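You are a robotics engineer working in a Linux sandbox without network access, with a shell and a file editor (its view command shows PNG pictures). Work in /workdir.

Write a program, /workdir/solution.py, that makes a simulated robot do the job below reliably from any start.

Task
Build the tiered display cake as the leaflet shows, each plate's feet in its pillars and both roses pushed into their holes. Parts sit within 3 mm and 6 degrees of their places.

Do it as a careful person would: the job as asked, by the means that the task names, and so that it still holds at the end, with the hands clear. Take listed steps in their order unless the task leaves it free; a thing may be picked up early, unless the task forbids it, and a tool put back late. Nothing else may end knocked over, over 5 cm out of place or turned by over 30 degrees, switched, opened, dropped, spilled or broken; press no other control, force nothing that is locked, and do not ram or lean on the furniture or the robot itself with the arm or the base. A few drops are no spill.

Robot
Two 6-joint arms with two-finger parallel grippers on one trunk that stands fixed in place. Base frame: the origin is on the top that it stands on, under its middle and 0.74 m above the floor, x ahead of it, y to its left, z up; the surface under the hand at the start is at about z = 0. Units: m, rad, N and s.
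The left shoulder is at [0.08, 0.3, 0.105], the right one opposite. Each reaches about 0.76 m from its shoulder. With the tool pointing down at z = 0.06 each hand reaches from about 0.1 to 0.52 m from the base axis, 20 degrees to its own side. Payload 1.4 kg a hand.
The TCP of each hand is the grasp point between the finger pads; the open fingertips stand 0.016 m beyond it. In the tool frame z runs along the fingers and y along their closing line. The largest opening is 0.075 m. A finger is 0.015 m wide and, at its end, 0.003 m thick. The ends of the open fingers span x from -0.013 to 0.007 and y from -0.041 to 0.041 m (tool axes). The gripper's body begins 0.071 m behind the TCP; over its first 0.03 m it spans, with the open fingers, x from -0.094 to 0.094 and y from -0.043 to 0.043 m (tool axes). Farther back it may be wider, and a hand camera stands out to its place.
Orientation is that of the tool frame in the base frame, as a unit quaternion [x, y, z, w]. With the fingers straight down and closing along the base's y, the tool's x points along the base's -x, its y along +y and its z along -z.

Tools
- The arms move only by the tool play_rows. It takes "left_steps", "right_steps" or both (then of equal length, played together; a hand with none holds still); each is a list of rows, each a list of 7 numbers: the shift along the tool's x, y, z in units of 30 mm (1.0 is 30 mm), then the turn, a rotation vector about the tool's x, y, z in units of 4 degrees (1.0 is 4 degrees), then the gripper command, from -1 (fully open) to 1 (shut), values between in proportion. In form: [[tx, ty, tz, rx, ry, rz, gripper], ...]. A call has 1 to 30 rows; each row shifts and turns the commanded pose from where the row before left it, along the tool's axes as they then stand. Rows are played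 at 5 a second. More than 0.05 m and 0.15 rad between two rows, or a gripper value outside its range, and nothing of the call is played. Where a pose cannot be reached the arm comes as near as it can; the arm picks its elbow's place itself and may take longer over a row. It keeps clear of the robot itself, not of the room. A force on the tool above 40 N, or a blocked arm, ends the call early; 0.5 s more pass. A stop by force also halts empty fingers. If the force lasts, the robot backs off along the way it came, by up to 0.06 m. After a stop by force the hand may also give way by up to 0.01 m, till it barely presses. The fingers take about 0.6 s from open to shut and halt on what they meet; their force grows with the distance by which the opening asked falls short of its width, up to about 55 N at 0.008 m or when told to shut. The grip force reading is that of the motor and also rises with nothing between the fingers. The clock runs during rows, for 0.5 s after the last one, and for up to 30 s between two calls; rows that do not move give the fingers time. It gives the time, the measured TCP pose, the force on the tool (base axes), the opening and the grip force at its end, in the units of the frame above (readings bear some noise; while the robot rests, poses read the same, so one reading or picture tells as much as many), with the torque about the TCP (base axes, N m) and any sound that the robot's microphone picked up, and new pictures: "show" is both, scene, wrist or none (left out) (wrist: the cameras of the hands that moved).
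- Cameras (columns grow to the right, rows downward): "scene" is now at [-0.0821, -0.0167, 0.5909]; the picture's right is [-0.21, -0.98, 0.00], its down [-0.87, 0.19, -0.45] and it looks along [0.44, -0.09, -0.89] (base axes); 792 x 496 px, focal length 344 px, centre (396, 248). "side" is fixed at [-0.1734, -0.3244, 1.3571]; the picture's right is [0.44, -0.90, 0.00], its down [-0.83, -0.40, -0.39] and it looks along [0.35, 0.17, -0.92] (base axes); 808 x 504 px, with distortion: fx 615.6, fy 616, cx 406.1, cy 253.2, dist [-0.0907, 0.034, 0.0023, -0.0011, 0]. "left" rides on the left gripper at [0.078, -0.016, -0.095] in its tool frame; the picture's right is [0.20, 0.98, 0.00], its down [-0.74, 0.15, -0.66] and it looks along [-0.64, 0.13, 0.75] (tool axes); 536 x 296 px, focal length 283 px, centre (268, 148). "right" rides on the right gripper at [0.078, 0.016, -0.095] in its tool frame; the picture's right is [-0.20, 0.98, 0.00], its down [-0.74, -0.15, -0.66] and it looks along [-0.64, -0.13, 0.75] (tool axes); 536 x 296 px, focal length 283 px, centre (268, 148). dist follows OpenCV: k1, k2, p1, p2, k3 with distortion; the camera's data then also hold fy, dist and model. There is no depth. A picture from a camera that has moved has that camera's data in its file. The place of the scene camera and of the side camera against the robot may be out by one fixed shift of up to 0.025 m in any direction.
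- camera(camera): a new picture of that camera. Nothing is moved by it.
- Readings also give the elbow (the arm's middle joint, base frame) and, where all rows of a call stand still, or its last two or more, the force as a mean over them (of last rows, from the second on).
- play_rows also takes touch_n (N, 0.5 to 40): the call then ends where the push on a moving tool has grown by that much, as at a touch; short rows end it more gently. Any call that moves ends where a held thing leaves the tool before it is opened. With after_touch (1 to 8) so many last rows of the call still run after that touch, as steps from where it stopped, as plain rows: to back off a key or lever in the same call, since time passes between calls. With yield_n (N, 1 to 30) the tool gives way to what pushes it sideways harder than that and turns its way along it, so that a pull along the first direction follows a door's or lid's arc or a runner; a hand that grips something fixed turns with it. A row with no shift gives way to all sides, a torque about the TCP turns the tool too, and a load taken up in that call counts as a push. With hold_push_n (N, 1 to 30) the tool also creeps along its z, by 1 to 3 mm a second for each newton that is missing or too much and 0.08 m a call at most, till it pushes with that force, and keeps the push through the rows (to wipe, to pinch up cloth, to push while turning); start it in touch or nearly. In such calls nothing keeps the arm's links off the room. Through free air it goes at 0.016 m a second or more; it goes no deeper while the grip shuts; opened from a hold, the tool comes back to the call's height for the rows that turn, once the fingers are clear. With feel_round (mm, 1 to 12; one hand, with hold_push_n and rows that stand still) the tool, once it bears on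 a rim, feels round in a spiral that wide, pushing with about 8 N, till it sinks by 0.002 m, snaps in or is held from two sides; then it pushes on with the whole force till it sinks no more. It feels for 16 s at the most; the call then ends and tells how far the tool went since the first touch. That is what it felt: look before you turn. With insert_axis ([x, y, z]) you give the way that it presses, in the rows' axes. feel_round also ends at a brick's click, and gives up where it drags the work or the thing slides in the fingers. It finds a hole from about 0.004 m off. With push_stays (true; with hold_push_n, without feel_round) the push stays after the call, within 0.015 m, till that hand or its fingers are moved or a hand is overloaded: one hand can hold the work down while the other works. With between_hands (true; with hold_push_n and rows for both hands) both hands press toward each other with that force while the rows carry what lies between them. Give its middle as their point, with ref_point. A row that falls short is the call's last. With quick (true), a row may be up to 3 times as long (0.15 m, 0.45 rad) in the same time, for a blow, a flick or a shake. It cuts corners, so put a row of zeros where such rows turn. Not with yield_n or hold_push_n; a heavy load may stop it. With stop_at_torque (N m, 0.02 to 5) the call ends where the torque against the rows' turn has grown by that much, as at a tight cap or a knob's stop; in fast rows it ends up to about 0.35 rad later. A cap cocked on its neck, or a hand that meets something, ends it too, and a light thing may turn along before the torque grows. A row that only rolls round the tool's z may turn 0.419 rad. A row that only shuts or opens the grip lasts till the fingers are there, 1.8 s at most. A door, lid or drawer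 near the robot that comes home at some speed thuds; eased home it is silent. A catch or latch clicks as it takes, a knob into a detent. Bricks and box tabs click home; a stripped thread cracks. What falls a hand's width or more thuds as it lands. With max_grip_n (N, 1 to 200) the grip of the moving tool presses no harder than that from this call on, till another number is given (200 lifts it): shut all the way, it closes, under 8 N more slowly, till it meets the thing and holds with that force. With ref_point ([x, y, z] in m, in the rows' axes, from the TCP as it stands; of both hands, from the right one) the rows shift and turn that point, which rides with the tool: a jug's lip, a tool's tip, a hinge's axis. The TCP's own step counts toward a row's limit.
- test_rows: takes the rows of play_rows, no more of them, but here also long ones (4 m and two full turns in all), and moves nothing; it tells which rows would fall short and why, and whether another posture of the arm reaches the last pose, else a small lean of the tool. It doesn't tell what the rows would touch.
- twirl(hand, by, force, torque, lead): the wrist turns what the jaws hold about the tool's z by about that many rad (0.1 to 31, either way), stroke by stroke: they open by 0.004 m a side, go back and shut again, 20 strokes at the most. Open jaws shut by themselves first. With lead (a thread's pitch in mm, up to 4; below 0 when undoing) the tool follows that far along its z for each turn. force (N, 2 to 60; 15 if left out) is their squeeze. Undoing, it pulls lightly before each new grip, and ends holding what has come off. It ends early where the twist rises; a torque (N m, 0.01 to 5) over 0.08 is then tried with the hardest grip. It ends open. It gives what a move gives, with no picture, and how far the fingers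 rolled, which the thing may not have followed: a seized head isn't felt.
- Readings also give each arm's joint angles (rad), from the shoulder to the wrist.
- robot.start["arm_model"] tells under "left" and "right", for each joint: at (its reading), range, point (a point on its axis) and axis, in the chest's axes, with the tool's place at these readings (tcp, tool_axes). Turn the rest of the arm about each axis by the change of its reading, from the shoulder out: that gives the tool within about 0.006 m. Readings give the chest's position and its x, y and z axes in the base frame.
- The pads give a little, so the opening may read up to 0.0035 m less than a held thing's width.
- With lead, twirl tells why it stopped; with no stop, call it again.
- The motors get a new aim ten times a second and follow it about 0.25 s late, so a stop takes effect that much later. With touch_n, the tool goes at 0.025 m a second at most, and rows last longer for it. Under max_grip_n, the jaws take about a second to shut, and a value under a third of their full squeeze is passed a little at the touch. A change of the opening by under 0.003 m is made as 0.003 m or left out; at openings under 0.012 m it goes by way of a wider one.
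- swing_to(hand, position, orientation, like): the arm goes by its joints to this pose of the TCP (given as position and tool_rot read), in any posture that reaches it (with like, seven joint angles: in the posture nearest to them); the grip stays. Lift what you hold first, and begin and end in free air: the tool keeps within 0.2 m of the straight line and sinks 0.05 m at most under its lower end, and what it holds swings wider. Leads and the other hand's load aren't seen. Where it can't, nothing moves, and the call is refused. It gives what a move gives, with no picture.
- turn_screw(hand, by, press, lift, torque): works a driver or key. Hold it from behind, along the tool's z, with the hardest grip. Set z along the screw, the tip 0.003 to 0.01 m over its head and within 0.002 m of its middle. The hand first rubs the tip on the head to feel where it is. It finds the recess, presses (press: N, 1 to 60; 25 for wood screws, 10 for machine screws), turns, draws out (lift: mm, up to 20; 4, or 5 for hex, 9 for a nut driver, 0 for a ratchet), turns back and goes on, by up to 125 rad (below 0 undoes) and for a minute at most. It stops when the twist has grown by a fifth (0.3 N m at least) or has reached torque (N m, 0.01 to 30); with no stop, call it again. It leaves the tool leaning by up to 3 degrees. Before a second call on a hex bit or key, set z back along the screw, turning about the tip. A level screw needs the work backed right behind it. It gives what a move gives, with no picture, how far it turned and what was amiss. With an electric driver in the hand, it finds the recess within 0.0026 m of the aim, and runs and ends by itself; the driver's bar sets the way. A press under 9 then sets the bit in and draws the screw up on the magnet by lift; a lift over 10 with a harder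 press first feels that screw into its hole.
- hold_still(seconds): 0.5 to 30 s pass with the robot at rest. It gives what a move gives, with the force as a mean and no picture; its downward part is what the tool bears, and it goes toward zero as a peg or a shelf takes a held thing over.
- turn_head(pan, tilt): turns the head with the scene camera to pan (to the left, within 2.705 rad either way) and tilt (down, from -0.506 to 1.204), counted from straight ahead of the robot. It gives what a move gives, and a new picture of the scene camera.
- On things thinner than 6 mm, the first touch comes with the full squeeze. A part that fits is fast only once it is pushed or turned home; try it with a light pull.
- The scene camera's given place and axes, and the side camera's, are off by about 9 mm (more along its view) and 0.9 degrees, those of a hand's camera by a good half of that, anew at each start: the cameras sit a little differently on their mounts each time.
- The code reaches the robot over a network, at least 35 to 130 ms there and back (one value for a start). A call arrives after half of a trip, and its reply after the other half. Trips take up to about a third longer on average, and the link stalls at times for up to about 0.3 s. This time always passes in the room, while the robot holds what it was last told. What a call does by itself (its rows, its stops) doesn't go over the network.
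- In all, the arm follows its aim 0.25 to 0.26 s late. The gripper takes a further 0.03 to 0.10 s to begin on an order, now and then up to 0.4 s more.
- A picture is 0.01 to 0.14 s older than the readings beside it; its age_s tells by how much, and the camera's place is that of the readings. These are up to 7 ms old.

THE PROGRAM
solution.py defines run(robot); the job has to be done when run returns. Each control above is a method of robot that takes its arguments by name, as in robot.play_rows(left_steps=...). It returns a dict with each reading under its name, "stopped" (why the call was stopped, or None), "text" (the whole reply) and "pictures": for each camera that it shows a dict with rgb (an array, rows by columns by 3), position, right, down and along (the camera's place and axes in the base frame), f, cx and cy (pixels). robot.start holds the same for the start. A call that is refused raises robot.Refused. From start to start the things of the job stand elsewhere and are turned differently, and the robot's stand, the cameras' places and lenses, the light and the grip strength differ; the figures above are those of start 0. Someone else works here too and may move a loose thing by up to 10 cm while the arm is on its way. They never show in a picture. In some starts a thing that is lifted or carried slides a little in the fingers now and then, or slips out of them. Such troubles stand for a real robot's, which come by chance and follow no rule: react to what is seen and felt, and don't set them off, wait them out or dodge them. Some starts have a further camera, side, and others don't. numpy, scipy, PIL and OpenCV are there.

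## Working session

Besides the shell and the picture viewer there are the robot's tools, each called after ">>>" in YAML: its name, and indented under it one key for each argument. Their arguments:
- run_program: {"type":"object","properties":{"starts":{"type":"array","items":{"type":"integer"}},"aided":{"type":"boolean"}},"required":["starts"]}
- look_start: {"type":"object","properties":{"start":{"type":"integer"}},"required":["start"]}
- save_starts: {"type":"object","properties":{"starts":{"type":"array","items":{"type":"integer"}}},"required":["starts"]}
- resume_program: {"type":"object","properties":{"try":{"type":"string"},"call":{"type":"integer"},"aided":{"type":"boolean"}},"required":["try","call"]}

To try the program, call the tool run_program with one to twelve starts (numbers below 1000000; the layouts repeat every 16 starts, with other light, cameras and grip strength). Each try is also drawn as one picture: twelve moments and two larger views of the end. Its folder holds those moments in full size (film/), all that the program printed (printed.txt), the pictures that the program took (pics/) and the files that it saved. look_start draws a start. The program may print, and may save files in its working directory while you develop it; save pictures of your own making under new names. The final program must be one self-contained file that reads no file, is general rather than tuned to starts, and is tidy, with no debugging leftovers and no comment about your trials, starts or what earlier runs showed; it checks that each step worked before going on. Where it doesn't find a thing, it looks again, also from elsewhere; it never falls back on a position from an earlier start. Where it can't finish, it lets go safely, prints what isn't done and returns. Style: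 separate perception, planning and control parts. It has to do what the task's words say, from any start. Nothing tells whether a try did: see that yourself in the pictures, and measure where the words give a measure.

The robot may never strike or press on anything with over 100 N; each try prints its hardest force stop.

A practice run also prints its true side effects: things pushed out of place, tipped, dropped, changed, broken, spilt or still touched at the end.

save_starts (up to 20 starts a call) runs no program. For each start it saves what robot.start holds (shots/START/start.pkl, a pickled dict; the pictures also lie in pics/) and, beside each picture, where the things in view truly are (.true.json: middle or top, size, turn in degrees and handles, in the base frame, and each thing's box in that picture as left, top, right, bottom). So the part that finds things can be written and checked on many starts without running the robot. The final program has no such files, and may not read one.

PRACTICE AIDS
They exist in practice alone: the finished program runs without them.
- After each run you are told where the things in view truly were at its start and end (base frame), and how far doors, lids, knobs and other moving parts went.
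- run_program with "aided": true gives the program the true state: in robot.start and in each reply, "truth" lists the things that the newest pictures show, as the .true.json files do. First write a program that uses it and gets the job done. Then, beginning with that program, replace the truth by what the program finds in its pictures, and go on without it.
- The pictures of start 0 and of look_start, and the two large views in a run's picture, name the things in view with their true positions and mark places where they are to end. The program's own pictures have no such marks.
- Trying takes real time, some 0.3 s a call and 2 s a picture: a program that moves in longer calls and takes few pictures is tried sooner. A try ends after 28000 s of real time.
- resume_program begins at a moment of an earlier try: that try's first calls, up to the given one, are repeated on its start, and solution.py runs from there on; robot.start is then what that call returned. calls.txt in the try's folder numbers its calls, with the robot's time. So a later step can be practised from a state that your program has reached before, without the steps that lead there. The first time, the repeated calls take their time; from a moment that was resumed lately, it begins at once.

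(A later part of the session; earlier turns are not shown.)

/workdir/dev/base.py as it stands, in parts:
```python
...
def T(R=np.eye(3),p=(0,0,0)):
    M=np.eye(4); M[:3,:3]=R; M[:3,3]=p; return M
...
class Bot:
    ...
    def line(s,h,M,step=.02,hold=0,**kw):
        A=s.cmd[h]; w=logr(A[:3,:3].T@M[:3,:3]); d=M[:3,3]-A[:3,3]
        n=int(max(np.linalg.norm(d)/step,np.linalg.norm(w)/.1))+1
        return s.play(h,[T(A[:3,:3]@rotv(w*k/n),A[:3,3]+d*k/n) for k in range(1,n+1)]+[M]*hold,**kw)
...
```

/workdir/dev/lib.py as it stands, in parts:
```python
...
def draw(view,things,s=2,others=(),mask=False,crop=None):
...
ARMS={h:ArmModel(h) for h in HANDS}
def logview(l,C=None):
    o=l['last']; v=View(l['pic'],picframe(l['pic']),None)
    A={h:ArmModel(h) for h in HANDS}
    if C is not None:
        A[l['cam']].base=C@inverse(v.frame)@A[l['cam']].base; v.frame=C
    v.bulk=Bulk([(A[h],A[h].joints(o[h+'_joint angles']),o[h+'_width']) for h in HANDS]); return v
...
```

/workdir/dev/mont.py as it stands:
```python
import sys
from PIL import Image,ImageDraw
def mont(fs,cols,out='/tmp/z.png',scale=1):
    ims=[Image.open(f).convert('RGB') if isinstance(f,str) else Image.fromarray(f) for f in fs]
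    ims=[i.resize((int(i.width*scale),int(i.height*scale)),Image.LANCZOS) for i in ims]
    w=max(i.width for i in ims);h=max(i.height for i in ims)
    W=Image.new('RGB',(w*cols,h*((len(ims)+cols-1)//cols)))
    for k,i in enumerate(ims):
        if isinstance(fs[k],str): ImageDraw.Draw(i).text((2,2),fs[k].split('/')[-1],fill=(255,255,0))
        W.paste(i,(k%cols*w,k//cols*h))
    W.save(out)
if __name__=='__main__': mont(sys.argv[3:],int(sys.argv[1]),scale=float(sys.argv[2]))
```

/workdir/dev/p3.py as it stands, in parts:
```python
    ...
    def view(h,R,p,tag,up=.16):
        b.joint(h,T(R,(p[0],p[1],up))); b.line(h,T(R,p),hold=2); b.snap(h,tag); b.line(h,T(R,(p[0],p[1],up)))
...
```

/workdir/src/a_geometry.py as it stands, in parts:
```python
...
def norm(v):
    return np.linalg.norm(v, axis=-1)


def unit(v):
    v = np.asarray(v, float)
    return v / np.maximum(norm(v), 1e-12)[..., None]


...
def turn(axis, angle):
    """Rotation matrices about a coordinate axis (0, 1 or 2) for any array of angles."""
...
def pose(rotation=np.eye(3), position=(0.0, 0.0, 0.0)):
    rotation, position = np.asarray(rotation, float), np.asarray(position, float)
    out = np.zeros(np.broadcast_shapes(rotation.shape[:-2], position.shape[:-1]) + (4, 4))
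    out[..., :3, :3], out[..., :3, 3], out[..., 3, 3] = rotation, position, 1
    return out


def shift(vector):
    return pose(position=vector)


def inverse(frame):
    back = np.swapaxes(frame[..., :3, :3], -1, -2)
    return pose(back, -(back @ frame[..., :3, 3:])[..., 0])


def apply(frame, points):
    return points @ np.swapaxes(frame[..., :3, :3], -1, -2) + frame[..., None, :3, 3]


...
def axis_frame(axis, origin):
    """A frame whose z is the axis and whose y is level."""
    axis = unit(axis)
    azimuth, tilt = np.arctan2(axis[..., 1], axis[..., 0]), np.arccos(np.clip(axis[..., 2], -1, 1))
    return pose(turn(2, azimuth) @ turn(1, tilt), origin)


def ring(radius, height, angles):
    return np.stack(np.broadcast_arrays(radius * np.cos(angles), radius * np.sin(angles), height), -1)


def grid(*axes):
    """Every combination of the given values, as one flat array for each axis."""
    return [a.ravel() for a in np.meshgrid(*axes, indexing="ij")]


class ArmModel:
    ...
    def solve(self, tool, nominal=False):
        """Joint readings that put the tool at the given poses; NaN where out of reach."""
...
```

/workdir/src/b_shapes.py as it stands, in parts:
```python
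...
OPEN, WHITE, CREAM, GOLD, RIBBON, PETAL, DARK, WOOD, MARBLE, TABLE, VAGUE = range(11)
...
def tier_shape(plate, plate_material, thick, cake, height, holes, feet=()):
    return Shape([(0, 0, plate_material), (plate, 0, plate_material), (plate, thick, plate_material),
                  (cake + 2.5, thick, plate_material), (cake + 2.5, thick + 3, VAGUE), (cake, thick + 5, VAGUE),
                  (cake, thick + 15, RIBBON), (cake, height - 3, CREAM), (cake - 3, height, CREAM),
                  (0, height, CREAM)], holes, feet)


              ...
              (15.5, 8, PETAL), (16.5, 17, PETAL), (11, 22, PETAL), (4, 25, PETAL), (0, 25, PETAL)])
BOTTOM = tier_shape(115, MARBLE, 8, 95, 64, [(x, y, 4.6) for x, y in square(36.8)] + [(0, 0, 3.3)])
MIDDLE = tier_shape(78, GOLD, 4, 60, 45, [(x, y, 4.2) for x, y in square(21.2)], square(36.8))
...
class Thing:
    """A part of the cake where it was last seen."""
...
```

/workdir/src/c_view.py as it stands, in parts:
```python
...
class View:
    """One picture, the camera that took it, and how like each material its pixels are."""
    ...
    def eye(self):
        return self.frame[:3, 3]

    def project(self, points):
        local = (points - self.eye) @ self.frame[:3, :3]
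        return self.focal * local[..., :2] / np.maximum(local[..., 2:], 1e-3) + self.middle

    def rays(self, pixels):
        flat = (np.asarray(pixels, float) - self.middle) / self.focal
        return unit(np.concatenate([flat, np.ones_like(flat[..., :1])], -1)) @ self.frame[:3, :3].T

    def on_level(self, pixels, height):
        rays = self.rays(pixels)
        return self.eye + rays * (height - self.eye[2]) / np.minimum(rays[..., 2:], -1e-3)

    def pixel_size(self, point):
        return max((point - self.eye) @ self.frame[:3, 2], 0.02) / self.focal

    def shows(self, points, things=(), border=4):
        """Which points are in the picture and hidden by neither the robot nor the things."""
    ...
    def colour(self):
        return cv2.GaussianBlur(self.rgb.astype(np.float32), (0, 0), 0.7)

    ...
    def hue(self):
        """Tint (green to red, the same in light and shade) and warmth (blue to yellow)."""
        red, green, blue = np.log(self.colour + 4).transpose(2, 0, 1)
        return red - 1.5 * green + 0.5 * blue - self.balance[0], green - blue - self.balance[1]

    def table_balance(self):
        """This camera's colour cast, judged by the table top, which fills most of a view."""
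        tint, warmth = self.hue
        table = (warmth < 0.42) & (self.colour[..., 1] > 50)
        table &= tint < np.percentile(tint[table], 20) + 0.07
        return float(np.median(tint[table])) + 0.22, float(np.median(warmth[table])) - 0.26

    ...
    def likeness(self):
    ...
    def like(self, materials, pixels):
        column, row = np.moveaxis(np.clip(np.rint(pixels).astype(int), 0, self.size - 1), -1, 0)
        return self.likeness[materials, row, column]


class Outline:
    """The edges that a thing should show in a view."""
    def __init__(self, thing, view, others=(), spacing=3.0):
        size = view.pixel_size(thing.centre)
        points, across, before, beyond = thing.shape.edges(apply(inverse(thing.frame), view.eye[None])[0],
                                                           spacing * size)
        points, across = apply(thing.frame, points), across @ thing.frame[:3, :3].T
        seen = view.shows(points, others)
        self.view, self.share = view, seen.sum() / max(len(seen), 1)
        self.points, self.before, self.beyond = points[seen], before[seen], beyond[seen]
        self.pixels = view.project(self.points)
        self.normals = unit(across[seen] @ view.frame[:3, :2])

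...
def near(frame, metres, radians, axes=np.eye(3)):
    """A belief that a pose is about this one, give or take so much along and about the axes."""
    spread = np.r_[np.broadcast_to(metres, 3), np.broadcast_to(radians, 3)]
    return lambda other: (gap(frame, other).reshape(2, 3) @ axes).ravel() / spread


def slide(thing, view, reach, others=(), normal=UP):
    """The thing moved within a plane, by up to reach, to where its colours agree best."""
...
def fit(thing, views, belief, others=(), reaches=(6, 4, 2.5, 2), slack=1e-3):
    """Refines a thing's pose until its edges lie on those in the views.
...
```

```bash
cd /workdir; python3 - <<'E'
s=open('/workdir/src/b_shapes.py').read()
s=s.replace("tier_shape(115, MARBLE, 8,","tier_shape(115, MARBLE, 10,").replace("(x, y, 4.6) for","(x, y, 4.7) for").replace("(0, 0, 3.3)","(0, 0, 3.2)")
s=s.replace('''(cake, thick + 15, RIBBON), (cake, height - 3, CREAM), (cake - 3, height, CREAM),
                  (0, height, CREAM)]''','''(cake, thick + 17, RIBBON), (cake, height - 3, CREAM), (cake - 1, height - 1, CREAM),
                  (cake - 3, height, CREAM), (0, height, CREAM)]''')
open('/workdir/src/b_shapes.py','w').write(s)
E
cat > /tmp/t3.py <<'E'
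exec(open('/workdir/dev/lib.py').read())
for run in ('runs/004_start7','runs/004_start10','runs/004_start11'):
  for h in HANDS:
    L=[l for l in pickle.load(open(run+'/log.pkl','rb')) if l['tag']=='cal' and l['cam']==h]; A=ARMS[h]
    qc=np.array([A.solve(l['cmd'][h]) for l in L]); q=np.array([A.solve(pose(Rotation.from_quat(l['last'][h+'_tool_rot']).as_matrix(),l['last'][h+'_position'])) for l in L])
    d=np.diff(qc,axis=0); e=(q-qc)[1:]/DEG; o=[]
    for j in range(6):
        k=abs(d[:,j])>.03; X=np.c_[np.sign(d[k,j]),np.ones(k.sum())]; c=np.linalg.lstsq(X,e[k,j],rcond=None)[0]; o.append('%.2f %+.2f ±%.2f'%(*c,(e[k,j]-X@c).std()))
    print(run[9:],h[0],' | '.join(o))
E
python3 /tmp/t3.py; cat dev/p2.py | head -40; tail -5 runs/004_start7/calls.txt
```

```text
start7 l -0.15 -0.05 ±0.10 | -0.33 +0.12 ±0.21 | -0.34 -0.10 ±0.35 | -0.30 +0.04 ±0.26 | -0.35 +0.02 ±0.16 | -0.31 -0.03 ±0.18
start7 r -0.11 -0.00 ±0.15 | -0.21 -0.22 ±0.18 | -0.13 +0.37 ±0.23 | -0.15 -0.11 ±0.23 | -0.35 +0.07 ±0.16 | -0.18 -0.05 ±0.19
start10 l -0.12 -0.04 ±0.07 | -0.35 +0.14 ±0.14 | -0.22 +0.12 ±0.20 | -0.26 -0.08 ±0.24 | -0.31 +0.08 ±0.15 | -0.25 -0.02 ±0.13
start10 r -0.11 -0.01 ±0.11 | -0.29 -0.05 ±0.12 | -0.23 +0.26 ±0.19 | -0.25 -0.25 ±0.19 | -0.34 -0.12 ±0.14 | -0.20 -0.02 ±0.16
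start11 l -0.14 +0.03 ±0.15 | -0.29 +0.14 ±0.30 | -0.12 +0.04 ±0.48 | -0.21 -0.04 ±0.35 | -0.34 +0.02 ±0.14 | -0.27 +0.02 ±0.23
start11 r -0.16 -0.01 ±0.17 | -0.37 +0.12 ±0.26 | -0.36 +0.10 ±0.32 | -0.33 -0.12 ±0.22 | -0.27 +0.01 ±0.13 | -0.26 +0.03 ±0.18
def camT(p): return T(Rot.from_matrix(np.c_[p['right'],p['down'],p['along']]).as_matrix(),p['position'])
def run(robot):
    b=Bot(robot); rng=np.random.default_rng(0)
    th=robot.start['truth']
    if isinstance(th,dict): print(list(th))
    cake=np.array([t for t in (th['things'] if isinstance(th,dict) and 'things' in th else th) if t['name']=='bottom cake tier'][0]['centre']); cake[2]=.064
    X={h:np.linalg.inv(b.pose(h))@camT(robot.start['pictures'][h]) for h in BASE}
    print(X)
    park={h:T(down(s*.3,45*D),(.25,s*.38,.27)) for h,s in(('left',1),('right',-1))}
    for h in BASE: b.joint(h,park[h])
    b.snap('scene')
    for h in BASE:
        poses=[]
        while len(poses)<40:
            R=rotv(unit([*rng.normal(size=2),0])*rng.uniform(0,50*D))@down(rng.uniform(-3.2,3.2))
            C=R@X[h][:3,:3]
            if C[2,2]>-.45: continue
            c=cake-C@unit([0,-.17,1])*rng.uniform(.17,.25); M=T(C,c)@np.linalg.inv(X[h])
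            q=ik(h,M)
            if margin(q)<.05 or M[2,3]<.11: continue
            P=np.array(fk(h,q,True)[1])
            if P[2:,0].max()>.48 or P[2:,2].min()<.17: continue
            poses.append((q,M))
        cur=b.q(h)
        b.g[h]=-1
        while poses:
            i=np.argmin([np.abs(q-cur).sum() for q,M in poses]); cur,M=poses.pop(i)
            b.joint(h,M,hold=2); b.rep(h); b.snap(h,'cal')
        b.joint(h,park[h])
    b.save()
162 160.2 s play_rows
163 160.2 s camera
164 161.6 s play_rows
165 161.6 s camera
166 164.2 s play_rows
```

```bash
cd /workdir; cat > /tmp/t4.py <<'E'
exec(open('/workdir/dev/lib.py').read())
ims=[]
for s in (1,4,12,10):
    st=pickle.load(open(f'shots/{s}/start.pkl','rb')); T={t['name']:t for t in json.load(open(f'shots/{s}/pics/000_scene.true.json'))['things']}
    v=logview(dict(last=st,pic=st['pictures']['scene'])); b=Thing(BOTTOM,shift(np.array(T['bottom cake tier']['centre'])*[1,1,0]))
    sl=slide(b,v,.04); f=fit(sl,[v],near(sl.frame,.02,.012)); print(s,f.score,gap(b.frame,f.frame)*np.r_[[1e3]*3,[1/DEG]*3]); v.frame=b.frame@inverse(f.frame)@v.frame
    im=draw(v,[b],1); l=T['leaflet']; F=pose(turn(2,(l['yaw']+90)*DEG),np.array(l['centre'])*[1,1,0]); print(l)
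    for x,z in((-.0965,0),(0,.265),(.05,.265),(.0965,.265)):
        p=v.project(apply(F,np.array([[x,-.21,z],[x,.21,z]]))).round().astype(int); cv2.line(im,tuple(p[0]),tuple(p[1]),(255,0,0))
    ims.append(im)
mont(ims,2)
E
python3 /tmp/t4.py
```

```text
1 0.8372222926260813 [ 9.663 11.078 15.71   0.331 -0.178 -0.713]
{'name': 'leaflet', 'centre': [0.607, 0.116, 0.133], 'size': [0.42, 0.193, 0.265], 'yaw': -89.0, 'tilt': 0, 'foot_top_z': [0.0, 0.265], 'box': [223, 16, 435, 168]}
4 0.8800101776777941 [ 12.585   4.314 -16.08   -0.032   0.567  -0.313]
{'name': 'leaflet', 'centre': [0.6, 0.072, 0.133], 'size': [0.42, 0.193, 0.265], 'yaw': -90.0, 'tilt': 0, 'foot_top_z': [0.0, 0.265], 'box': [180, 25, 420, 202]}
12 0.8129028435359479 [-19.383  -0.666  19.881   0.007   0.173   0.69 ]
{'name': 'leaflet', 'centre': [0.594, 0.126, 0.133], 'size': [0.42, 0.193, 0.265], 'yaw': -90.0, 'tilt': 0, 'foot_top_z': [0.0, 0.265], 'box': [128, 7, 404, 205]}
10 0.777603504651928 [-25.213  16.203   4.191   0.51    0.015  -0.137]
{'name': 'leaflet', 'centre': [0.561, 0.204, 0.133], 'size': [0.42, 0.193, 0.265], 'yaw': -89.0, 'tilt': 0, 'foot_top_z': [0.0, 0.265], 'box': [218, 42, 448, 220]}
```

View /tmp/z.png

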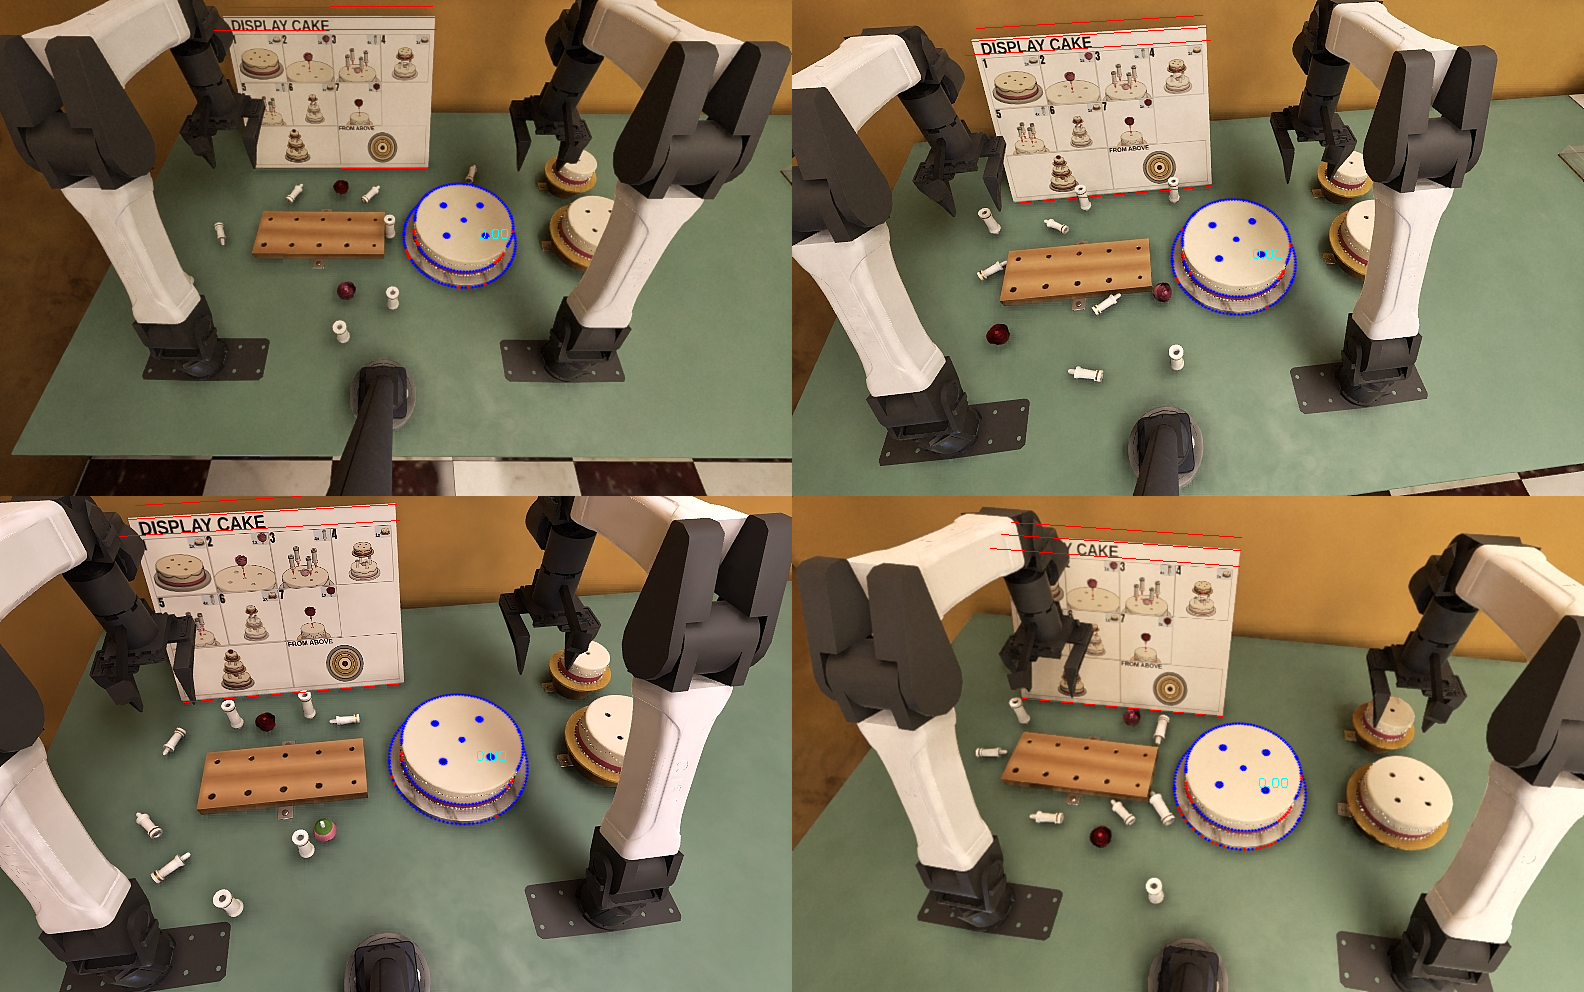

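```bash
cd /workdir; cat > src/b_shapes.py <<'E'


# What a surface looks like. OPEN is whatever lies behind a thing, VAGUE has no one colour.
OPEN, WHITE, CREAM, GOLD, RIBBON, PETAL, DARK, WOOD, MARBLE, TABLE, VAGUE = range(11)


class Shape:
    """What a rigid body offers: cast (rays), lines (candidate edges) and distance (to points)."""

    def edges(self, eye, spacing):
        """Points where the material changes as seen from the eye, the direction across
        each edge, and the materials before and beyond it."""
        points, tangents = self.lines(eye, spacing)
        across = unit(np.cross(points - eye, tangents))
        before, beyond = (self.cast(eye, unit(points + side * 6e-5 * across - eye))[1] for side in (-1, 1))
        flip = before == OPEN
        across[flip], before[flip], beyond[flip] = -across[flip], beyond[flip], OPEN
        keep = (before != beyond) & (before != VAGUE) & (beyond != VAGUE)
        return points[keep], across[keep], before[keep], beyond[keep]


class Board(Shape):
    """A box that stands on its frame's origin; sizes in mm."""

    def __init__(self, size, material):
        self.half, self.material = MM * np.array(size) / 2, material
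        self.middle, self.top, self.reach = UP * self.half, 2 * self.half[2], norm(self.half)

    def cast(self, eye, rays):
        near_side = (self.middle - np.sign(rays) * self.half - eye) / (rays + 1e-12)
        far_side = (self.middle + np.sign(rays) * self.half - eye) / (rays + 1e-12)
        hit = (near_side.max(1) < far_side.min(1)) & (near_side.max(1) > 0)
        return np.where(hit, near_side.max(1), np.inf), np.where(hit, self.material, OPEN)

    def lines(self, eye, spacing):
        points, tangents = [], []
        for axis, half in enumerate(self.half):
            steps = np.linspace(-1, 1, 2 + int(min(2 * half / spacing, 40)))[1:-1]
            points.append(np.roll(np.c_[tuple(grid(steps, [-1, 1], [-1, 1]))], axis, 1))
            tangents.append(np.tile(np.eye(3)[axis], (len(points[-1]), 1)))
        return np.concatenate(points) * self.half + self.middle, np.concatenate(tangents)

    def distance(self, points):
        return box_distance(np.abs(points - self.middle) - self.half)


class Turned(Shape):
    """A solid of revolution, with holes let into its top and feet set under it.

    A profile lists (radius, height, material of the stretch up to here) in mm, from the
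    bottom upward. Height 0 is the face that the part rests on once it is seated.
    """

    def __init__(self, profile, holes=(), feet=()):
        self.profile = MM * np.array(profile, float)[:, :2]
        self.radius, self.top = self.profile.max(0)
        self.material = profile[int(np.argmax(self.profile[:, 1]))][2]
        self.holes = np.array([(x * MM, y * MM, self.top) for x, y, _ in holes]).reshape(-1, 3)
        self.feet = np.array([(x * MM, y * MM, 0.0) for x, y in feet]).reshape(-1, 3)
        self.mouths = np.array([(bore + 1.5) * MM for _, _, bore in holes])
        turned = [(np.zeros(3), profile)]
        turned += [(at, [(bore + 1.5, 0, CREAM), (bore, -1.5, CREAM), (bore, -14, DARK), (0, -14, DARK)])
                   for at, (_, _, bore) in zip(self.holes, holes)]
        turned += [(at, [(0, -10, GOLD), (2.3, -10, GOLD), (3.7, -7, GOLD), (3.7, 0, GOLD)]) for at in self.feet]
        cones = np.array([(*(at + UP * z0 * MM), r0 * MM, (r1 - r0) * MM, (z1 - z0 or 0.02) * MM, material, n)
                          for n, (at, points) in enumerate(turned)
                          for (r0, z0, _), (r1, z1, material) in zip(points, points[1:])])
        self.origins, (self.start, self.flare, self.rise) = cones[:, :3], cones[:, 3:6].T
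        self.materials, self.pierced = cones[:, 6].astype(int), cones[:, 7] == 0
        self.bottom = self.origins[:, 2].min()
        self.middle = UP * (self.top + self.bottom) / 2
        self.reach = np.hypot(self.radius, (self.top - self.bottom) / 2)

    def cast(self, eye, rays):
        origin, slope = eye - self.origins, self.flare / self.rise
        radius = self.start + slope * origin[:, 2]
        climb = rays[:, 2:] * slope
        a = (rays[:, :2] ** 2).sum(1, keepdims=True) - climb ** 2
        b = rays[:, :2] @ origin[:, :2].T - radius * climb
        root = b * b - a * ((origin[:, :2] ** 2).sum(1) - radius ** 2)
        distance = (-b - np.sign(self.rise) * np.sqrt(np.abs(root))) / (a + 1e-30)
        share = (origin[:, 2] + distance * rays[:, 2:]) / self.rise
        distance[(root < 0) | (share < -1e-3) | (share > 1 + 1e-3) | (distance < 0)] = np.inf
        if len(self.holes) and eye[2] > self.top:
            on_top = eye + rays * (self.top - eye[2]) / np.minimum(rays[:, 2:], -1e-9)
            through = (norm(on_top[:, None] - self.holes) < 0.997 * self.mouths).any(1)
            distance[np.ix_(through, self.pierced)] = np.inf
        nearest = distance.min(1)
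        return nearest, np.where(np.isfinite(nearest), self.materials[distance.argmin(1)], OPEN)

    def lines(self, eye, spacing):
        counts = np.where(self.start > 0, np.clip(2 * np.pi * self.start / spacing, 10, 110), 0).astype(int)
        cone = np.repeat(np.arange(len(counts)), counts)
        angle = 2 * np.pi * (np.arange(len(cone)) + 0.3) / counts[cone]
        points = [self.origins[cone] + ring(self.start[cone], 0, angle)]
        tangents = [ring(1, 0, angle + np.pi / 2)]
        origin = eye - self.origins
        cosine = (self.start + self.flare / self.rise * origin[:, 2]) / (norm(origin[:, :2]) + 1e-9)
        counts = np.where(np.abs(cosine) < 1, np.hypot(self.flare, self.rise) / spacing + 0.6, 0).astype(int)
        cone = np.repeat(np.arange(len(counts)), counts)
        share = (np.arange(len(cone)) % counts[cone] + 0.5) / counts[cone]
        for side in (1, -1):
            angle = np.arctan2(origin[cone, 1], origin[cone, 0]) + side * np.arccos(cosine[cone])
            along = ring(self.flare[cone], self.rise[cone], angle)
            points.append(self.origins[cone] + ring(self.start[cone], 0, angle) + share[:, None] * along)
            tangents.append(along)
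        return np.concatenate(points), np.concatenate(tangents)

    def distance(self, points):
        walls = self.rise > 1.2 * MM
        offset, half = points[..., None, :] - self.origins[walls], self.rise[walls] / 2
        radius = (self.start + self.flare / 2 + np.abs(self.flare) / 4)[walls]
        beyond = np.stack([norm(offset[..., :2]) - radius, np.abs(offset[..., 2] - half) - half], -1)
        return box_distance(beyond).min(-1)

    @cached_property
    def spheres(self):
        """Centres and radii of spheres that stand for the part while it is carried."""
        if self.radius < 0.03:
            heights = np.linspace(self.bottom + 2 * MM, self.top - 0.6 * self.radius, 8)
            centres = heights[:, None] * UP
            return centres, np.minimum(self.radius, 0.55 * (heights - self.bottom))
        angles, cake = np.arange(0, 360, 12) * DEG, self.profile[-2, 0] + 3 * MM
        layers = [(ring(self.radius - 2 * MM, 2 * MM, angles), 2.5 * MM), (self.feet - 6 * MM * UP, 4 * MM),
                  (ring(cake - 15 * MM, self.top - 16 * MM, angles[::3]), 19 * MM)]
        return np.concatenate([c for c, _ in layers]), np.concatenate([np.full(len(c), r) for c, r in layers])


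def box_distance(beyond):
    return norm(np.maximum(beyond, 0)) + np.minimum(beyond.max(-1), 0)


def square(half):
    return [(half, half), (-half, half), (-half, -half), (half, -half)]


def drum(radius, bottom, top):
    return Turned([(0, bottom, VAGUE), (radius, bottom, VAGUE), (radius, top, VAGUE), (0, top, VAGUE)])


def pillar_shape(collar, shaft, peg, height):
    return Turned([(0, -13, WHITE), (peg - 1.5, -13, WHITE), (peg, -9, WHITE), (peg, 0, WHITE), (collar, 0, WHITE),
                   (collar, 3, WHITE), (shaft, 6, WHITE), (shaft, height - 10, WHITE), (collar, height - 10, WHITE),
                   (collar, height - 7.5, WHITE), (collar, height - 4.5, GOLD), (collar, height, WHITE),
                   (5.5, height, WHITE), (4, height - 2.5, WHITE), (4, height - 11, DARK), (0, height - 11, DARK)])


def tier_shape(plate, plate_material, thick, cake, height, holes, feet=()):
    return Turned([(0, 0, plate_material), (plate, 0, plate_material), (plate, thick, plate_material),
                   (cake + 2.5, thick, plate_material), (cake + 2.5, thick + 3, VAGUE), (cake, thick + 5, VAGUE),
                   (cake, thick + 17, RIBBON), (cake, height - 3, CREAM), (cake - 1, height - 1, CREAM),
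                   (cake - 3, height, CREAM), (0, height, CREAM)], holes, feet)


TALL = pillar_shape(11, 8, 4, 50)
SHORT = pillar_shape(9, 6.8, 3.7, 40)
ROSE = Turned([(0, -12, WHITE), (1.5, -12, WHITE), (3, -8, WHITE), (3, 0, WHITE), (10, 0, VAGUE), (12.5, 3, VAGUE),
               (15.5, 8, PETAL), (16.5, 17, PETAL), (11, 22, PETAL), (4, 25, PETAL), (0, 25, PETAL)])
BOTTOM = tier_shape(115, MARBLE, 10, 95, 64, [(x, y, 4.7) for x, y in square(36.8)] + [(0, 0, 3.2)])
MIDDLE = tier_shape(78, GOLD, 4, 60, 45, [(x, y, 4.2) for x, y in square(21.2)], square(36.8))
TOP = tier_shape(55, GOLD, 4, 40, 39, [(0, 0, 3.2)], square(21.2))
STAND_HEIGHT = 45 * MM
STANDS = {MIDDLE: drum(60, -45, 0), TOP: drum(40, -45, 0)}
RACK = Board((100, 240, 20), WOOD)
LEAFLET, LEAFLET_LEAN = Board((3, 420, 292), WHITE), 25 * DEG


@dataclass(eq=False)
class Thing:
    """A body where it was last seen, and how plainly the pictures showed it there."""
    shape: Shape
    frame: np.ndarray
    name: str = ""
    score: float = 0.0
    covariance: np.ndarray = None

    @property
    def axis(self):
        return self.frame[:3, 2]

    @property
    def centre(self):
        return self.at(self.shape.middle)

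    def at(self, points):
        return points @ self.frame[:3, :3].T + self.frame[:3, 3]

    def local(self, points):
        return (points - self.frame[:3, 3]) @ self.frame[:3, :3]

    def moved(self, motion):
        return replace(self, frame=motion @ self.frame)

    def cast(self, eye, rays):
        return self.shape.cast(self.local(eye), rays @ self.frame[:3, :3])
E
sed -i 's/thing.shape.edges(apply(inverse(thing.frame), view.eye\[None\])\[0\],$/thing.shape.edges(thing.local(view.eye), spacing * size)/; /^ *spacing \* size)$/d' src/c_view.py
cat > src/d_find.py <<'E'


# The stretch of table (x, y) on which things are looked for.
AREA = np.array([[-0.06, -0.68], [0.62, 0.6]])


def best(things):
    return max(things, key=lambda thing: thing.score, default=None)


def area_spots(spacing):
    return np.c_[tuple(grid(*(np.arange(low, high, spacing) for low, high in AREA.T), [0.0]))]


def find_fixture(shape, view, yaws, height=0.0, lean=0.0, others=()):
    """Searches the whole table for a large thing that stands at a known height."""
    base = pose(turn(1, lean), UP * height)
    mark = apply(base, (shape.middle if lean else UP * shape.top)[None])
    spots = area_spots(0.05)
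    spots = spots[view.shows(spots + mark, others) & (view.like(shape.material, view.project(spots + mark)) > 0.5)]
    guesses = [slide(Thing(shape, pose(turn(2, yaw), spot) @ base), view, 0.035, others)
               for spot in spots for yaw in yaws]
    guesses.sort(key=lambda thing: -thing.score)
    return best(fit(guess, [view], near(guess.frame, 0.02, [0.01, 0.01, 0.2]), others, (10, 7, 4, 2.5, 2))
                for guess in guesses[:4])


def resting_poses(shape, spot):
    """The ways in which a small part can rest with its middle over a spot."""
    for tilt in np.array((0, 54, 84, 180) if shape is ROSE else (0, 90, 180)) * DEG:
        radius, height = (shape.profile - shape.middle[1:]).T
        lift = (radius * np.sin(tilt) - height * np.cos(tilt)).max()
        for azimuth in np.arange(0, 360, 30 if shape is ROSE else 15) * DEG if 0 < tilt < 3 else [0.0]:
            yield axis_frame(ring(np.sin(tilt), np.cos(tilt), azimuth), spot + UP * lift) @ shift(-shape.middle)


def resting_belief(thing, height=3 * MM):
    """A belief that a part keeps its tilt and height, which gives way to plain evidence."""
    def belief(frame):
        moved = Thing(thing.shape, frame).centre - thing.centre
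        turned = gap(thing.frame, frame)[3:]
        firm = np.r_[moved[2] / height, turned[:2] / (1.5 * DEG)]
        return np.r_[moved[:2] / 0.01, turned[2] / 0.3, 2 * np.arcsinh(firm / 2)]
    return belief


def part_name(thing, view):
    if thing.shape is not ROSE:
        return "tall pillar" if thing.shape is TALL else "short pillar"
    column, row = np.rint(view.project(thing.at(UP * 0.012))).astype(int)
    half = int(0.016 / view.pixel_size(thing.centre))
    patch = np.s_[max(row - half, 0):row + half, max(column - half, 0):column + half]
    weights = view.likeness[PETAL][patch] * view.colour[patch][..., 0] + 1e-6
    return "red rose" if np.average(view.hue[0][patch], weights=weights) > 1.15 else "pink rose"


def find_parts(view, fixtures, support, farthest=1.0):
    """The pillars and roses that a view shows. support gives the height of what lies under a spot."""
    step = 2
    pixels = np.stack(np.meshgrid(*(np.arange(0, n, step) for n in view.size)), -1)
    ground = view.on_level(pixels, 0.012)
    inside = ((ground[..., :2] > AREA[0]) & (ground[..., :2] < AREA[1])).all(-1) & (norm(ground - view.eye) < farthest)
    found = []
    for material, shapes in ((PETAL, [ROSE]), (WHITE, [TALL, SHORT])):
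        mask = inside & (view.likeness[material, ::step, ::step] > 0.6)
        blocked = np.zeros_like(mask)
        blocked[mask] = ~view.shows(view.on_level(pixels[mask], -0.001), fixtures + found)
        mask &= ~ndimage.binary_dilation(blocked, iterations=2)
        for _ in range(16):
            thickness = ndimage.distance_transform_edt(mask) * step * norm(ground - view.eye) / view.focal
            seed = np.unravel_index(np.argmax(ndimage.gaussian_filter(thickness, 1)), mask.shape)
            if thickness[seed] < 5 * MM:
                break
            around = mask & (norm(ground - ground[seed]) < 0.03)
            part = explain_patch(view, pixels[around].mean(0), shapes, fixtures + found, support(ground[seed]))
            mask &= norm(ground - ground[seed]) > 0.01
            if part.score > 0.42 and all(norm(part.centre - other.centre) > 0.014 for other in found):
                found.append(replace(part, name=part_name(part, view)))
                covered = np.zeros_like(mask)
                covered[mask] = part.cast(view.eye, view.rays(pixels[mask]))[1] != OPEN
                mask &= ~ndimage.binary_dilation(covered, iterations=2)
    return found


def explain_patch(view, pixel, shapes, others, level):
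    """The part and pose that best account for a patch of the picture."""
    guesses = []
    for shape in shapes:
        for frame in resting_poses(shape, UP * level):
            guess = Thing(shape, frame)
            guess = guess.moved(shift(view.on_level(pixel, guess.centre[2]) - guess.centre))
            guesses.append(slide(guess, view, 0.018, others))
    guesses.sort(key=lambda thing: -thing.score)
    fits = [fit(guess, [view], resting_belief(guess), others, (3, 2, 1.5)) for guess in guesses[:5]]
    return best(replace(part, score=part.score * min(1.0, 0.3 + Outline(part, view, others).share)) for part in fits)
E
cat >> dev/lib.py <<'E'
def truth_of(s):
    T=[]
    for f in glob.glob(f'/workdir/shots/{s%16}/pics/*.true.json'):
        for t in json.load(open(f))['things']:
            if not any(t['centre']==u['centre'] for u in T): T.append(t)
    return T
E
cat > /tmp/t5.py <<'E'
exec(open('/workdir/dev/lib.py').read())
ims=[];S={}
for s in map(int,sys.argv[1:]):
    st=pickle.load(open(f'shots/{s}/start.pkl','rb')); TT=truth_of(s); T={t['name']:t for t in TT}
    v=logview(dict(last=st,pic=st['pictures']['scene'])); v=View(st['pictures']['scene'],v.frame,v.bulk,v.table_balance()); t0=time.time()
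    f=find_fixture(BOTTOM,v,np.arange(-45,45,15)*DEG); b=Thing(BOTTOM,shift(np.array(T['bottom cake tier']['centre'])*[1,1,0]))
    v.frame=b.frame@inverse(f.frame)@v.frame; t1=time.time()
    l=find_fixture(LEAFLET,v,np.arange(-24,25,6)*DEG,lean=LEAFLET_LEAN,others=[b]); t2=time.time()
    r=find_fixture(RACK,v,np.arange(-90,90,10)*DEG,others=[b,l]); t3=time.time()
    fx=[b,l]+[Thing(sh,shift([*T[n]['centre'][:2],.045])) for sh,n in((MIDDLE,'middle cake tier'),(TOP,'top cake tier'))]
    P=find_parts(v,fx,lambda p:0.); t4=time.time()
    print(s,np.round(v.balance,2),'cake %.2f'%f.score,gap(b.frame,f.frame)[[0,1,2,5]],'leaf %.2f'%l.score,l.frame[:3,3]-T['leaflet']['centre'],'rack %.2f'%r.score,r.frame[:3,3],np.diff([t0,t1,t2,t3,t4]).round(1))
    for p in P:
        t=min(TT,key=lambda t:norm(p.centre-t['centre'])); e=norm(p.centre-t['centre'])*1e3; tilt=np.arccos(p.axis[2])/DEG
        if t['name'].replace('sugar ','')!=p.name or e>10 or abs(tilt-t['tilt'])>15: print('    ',p.name,'%.2f'%p.score,p.centre,'%.0f'%tilt,'|',t['name'],t['tilt'],'%.0f mm'%e)
    print('    found',len(P))
    ims.append(draw(v,[b,l,r]+P,2)[100:900,100:1200])
mont(ims[:4],2)
E
python3 /tmp/t5.py 7 13 15 12 0 1 2 3 4 5 6 8 9 10 11 14
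```

```text
7 [ 0.04 -0.03] cake 0.89 [0.004 0.003 0.027 0.005] leaf 0.90 [-0.111 -0.008 -0.114] rack 0.70 [0.289 0.223 0.033] [3.4 2.9 0.7 3.4]
    found 4
13 [ 0.08 -0.03] cake 0.87 [ 0.009 -0.017 -0.006 -0.004] leaf 0.90 [-0.092 -0.008 -0.133] rack 0.66 [0.281 0.125 0.043] [4.3 5.2 0.9 4.1]
     red rose 0.93 [0.42  0.344 0.012] 54 | red sugar rose 0 18 mm
    found 5
15 [-0.04 -0.02] cake 0.87 [-0.014 -0.012 -0.004 -0.008] leaf 0.90 [-0.112 -0.008 -0.112] rack 0.77 [0.282 0.126 0.043] [2.8 3.4 0.7 3.1]
     red rose 0.92 [0.421 0.273 0.012] 54 | red sugar rose 0 17 mm
     tall pillar 0.59 [0.444 0.106 0.011] 90 | tall pillar 0 29 mm
     tall pillar 0.52 [0.217 0.123 0.031] 1 | tall pillar 92 24 mm
    found 11
12 [ 0.05 -0.08] cake 0.88 [-0.019 -0.001  0.02   0.015] leaf 0.83 [-0.101  0.004 -0.117] rack 0.81 [0.284 0.125 0.041] [2.4 2.8 0.6 2.7]
     red rose 0.94 [0.426 0.174 0.012] 54 | red sugar rose 0 17 mm
     pink rose 0.62 [0.199 0.072 0.019] 0 | pink sugar rose 180 8 mm
    found 10
0 [ 0. -0.] cake 0.87 [0.005 0.018 0.005 0.017] leaf 0.88 [-0.086 -0.003 -0.138] rack 0.77 [0.283 0.124 0.04 ] [1.6 1.9 0.4 2.2]
     red rose 0.95 [0.454 0.175 0.012] 54 | red sugar rose 0 18 mm
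     pink rose 0.95 [ 0.483 -0.035  0.012] 54 | pink sugar rose 0 18 mm
     tall pillar 0.72 [0.194 0.067 0.032] 179 | tall pillar 0 7 mm
    found 10
1 [0.01 0.02] cake 0.85 [ 0.01   0.011  0.016 -0.019] leaf 0.87 [-0.113  0.002 -0.113] rack 0.82 [0.282 0.125 0.04 ] [1.2 1.8 0.5 2.2]
     red rose 0.92 [0.441 0.11  0.012] 54 | red sugar rose 0 17 mm
    found 9
2 [ 0.   -0.04] cake 0.83 [0.    0.01  0.017 0.013] leaf 0.72 [-0.096  0.005 -0.122] rack 0.82 [0.282 0.124 0.041] [1.9 2.4 0.6 3.8]
     red rose 0.88 [ 0.146 -0.089  0.013] 54 | red sugar rose 0 11 mm
     pink rose 0.87 [ 0.503 -0.237  0.012] 54 | pink sugar rose 0 16 mm
     short pillar 0.46 [ 0.004 -0.043  0.026] 179 | red sugar rose 0 140 mm
    found 10
3 [ 0.   -0.03] cake 0.84 [ 0.018 -0.009  0.002  0.   ] leaf 0.82 [-0.092 -0.005 -0.134] rack 0.73 [0.28  0.078 0.042] [2.3 4.  0.9 4. ]
     pink rose 0.94 [0.449 0.1   0.012] 54 | pink sugar rose 0 16 mm
    found 10
4 [ 0.02 -0.02] cake 0.89 [ 0.013  0.004 -0.016 -0.007] leaf 0.79 [-0.098  0.004 -0.118] rack 0.69 [0.282 0.125 0.043] [3.2 4.  0.8 3.2]
     red rose 0.91 [0.204 0.263 0.013] 54 | red sugar rose 0 16 mm
     tall pillar 0.70 [0.486 0.134 0.011] 90 | tall pillar 0 30 mm
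    found 6
5 [0.03 0.02] cake 0.80 [0.    0.007 0.005 0.003] leaf 0.81 [-0.101  0.008 -0.117] rack 0.75 [0.281 0.03  0.045] [1.8 2.4 0.5 3.1]
     red rose 0.69 [ 0.487 -0.42   0.015] 84 | red sugar rose 0 18 mm
     tall pillar 0.62 [0.471 0.122 0.011] 90 | tall pillar 0 30 mm
     short pillar 0.45 [-0.009 -0.04   0.026] 179 | short pillar 91 150 mm
    found 11
6 [-0.01 -0.  ] cake 0.85 [-0.014  0.003  0.013  0.006] leaf 0.94 [-0.095  0.006 -0.132] rack 0.69 [0.282 0.078 0.041] [2.7 3.9 1.  4. ]
     red rose 0.95 [0.41  0.067 0.012] 54 | red sugar rose 0 15 mm
     tall pillar 0.70 [0.121 0.211 0.032] 179 | tall pillar 0 7 mm
    found 8
8 [-0.04 -0.01] cake 0.86 [ 0.024 -0.014  0.014 -0.011] leaf 0.89 [-0.114  0.009 -0.11 ] rack 0.77 [0.28  0.125 0.043] [3.5 3.8 0.8 3.9]
     pink rose 0.92 [0.417 0.322 0.012] 54 | pink sugar rose 0 18 mm
     red rose 0.90 [0.439 0.248 0.012] 54 | red sugar rose 0 18 mm
     tall pillar 0.58 [ 0.468 -0.198  0.031] 180 | tall pillar 0 12 mm
    found 10
9 [ 0.01 -0.04] cake 0.85 [ 0.021  0.001  0.01  -0.001] leaf 0.92 [-0.097  0.009 -0.127] rack 0.66 [0.281 0.124 0.043] [3.1 4.1 0.9 3.8]
     pink rose 0.94 [0.424 0.125 0.012] 54 | pink sugar rose 0 17 mm
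     tall pillar 0.71 [0.134 0.22  0.032] 179 | tall pillar 0 7 mm
    found 7
10 [0.02 0.03] cake 0.80 [-0.025  0.016  0.004 -0.004] leaf 0.83 [-0.112 -0.002 -0.112] rack 0.71 [0.29  0.222 0.034] [2.7 4.1 0.7 3.6]
     red rose 0.94 [0.182 0.17  0.013] 54 | red sugar rose 0 13 mm
     pink rose 0.92 [0.434 0.173 0.012] 54 | pink sugar rose 0 17 mm
    found 8
11 [-0.02 -0.07] cake 0.80 [ 0.001 -0.011  0.006 -0.01 ] leaf 0.87 [-0.111 -0.008 -0.114] rack 0.79 [0.286 0.223 0.036] [2.4 2.6 0.4 2.4]
     pink rose 0.90 [0.43  0.338 0.012] 54 | pink sugar rose 0 17 mm
     red rose 0.87 [0.144 0.003 0.013] 54 | red sugar rose 0 11 mm
     tall pillar 0.68 [0.406 0.139 0.032] 180 | tall pillar 0 11 mm
     tall pillar 0.74 [0.443 0.2   0.011] 90 | tall pillar 0 29 mm
     short pillar 0.56 [0.376 0.258 0.026] 180 | short pillar 91 23 mm
     short pillar 0.49 [-0.039  0.022  0.026] 179 | red sugar rose 0 175 mm
    found 9
14 [-0.02 -0.03] cake 0.85 [ 0.003 -0.004 -0.001  0.003] leaf 0.86 [-0.113 -0.002 -0.114] rack 0.70 [0.281 0.078 0.042] [1.9 2.6 0.8 4.2]
     red rose 0.90 [ 0.497 -0.236  0.015] 84 | red sugar rose 0 17 mm
     tall pillar 0.78 [0.44  0.219 0.011] 90 | tall pillar 0 28 mm
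     tall pillar 0.72 [0.459 0.052 0.011] 90 | tall pillar 0 28 mm
     short pillar 0.64 [ 0.468 -0.151  0.026] 179 | short pillar 91 25 mm
    found 9
```

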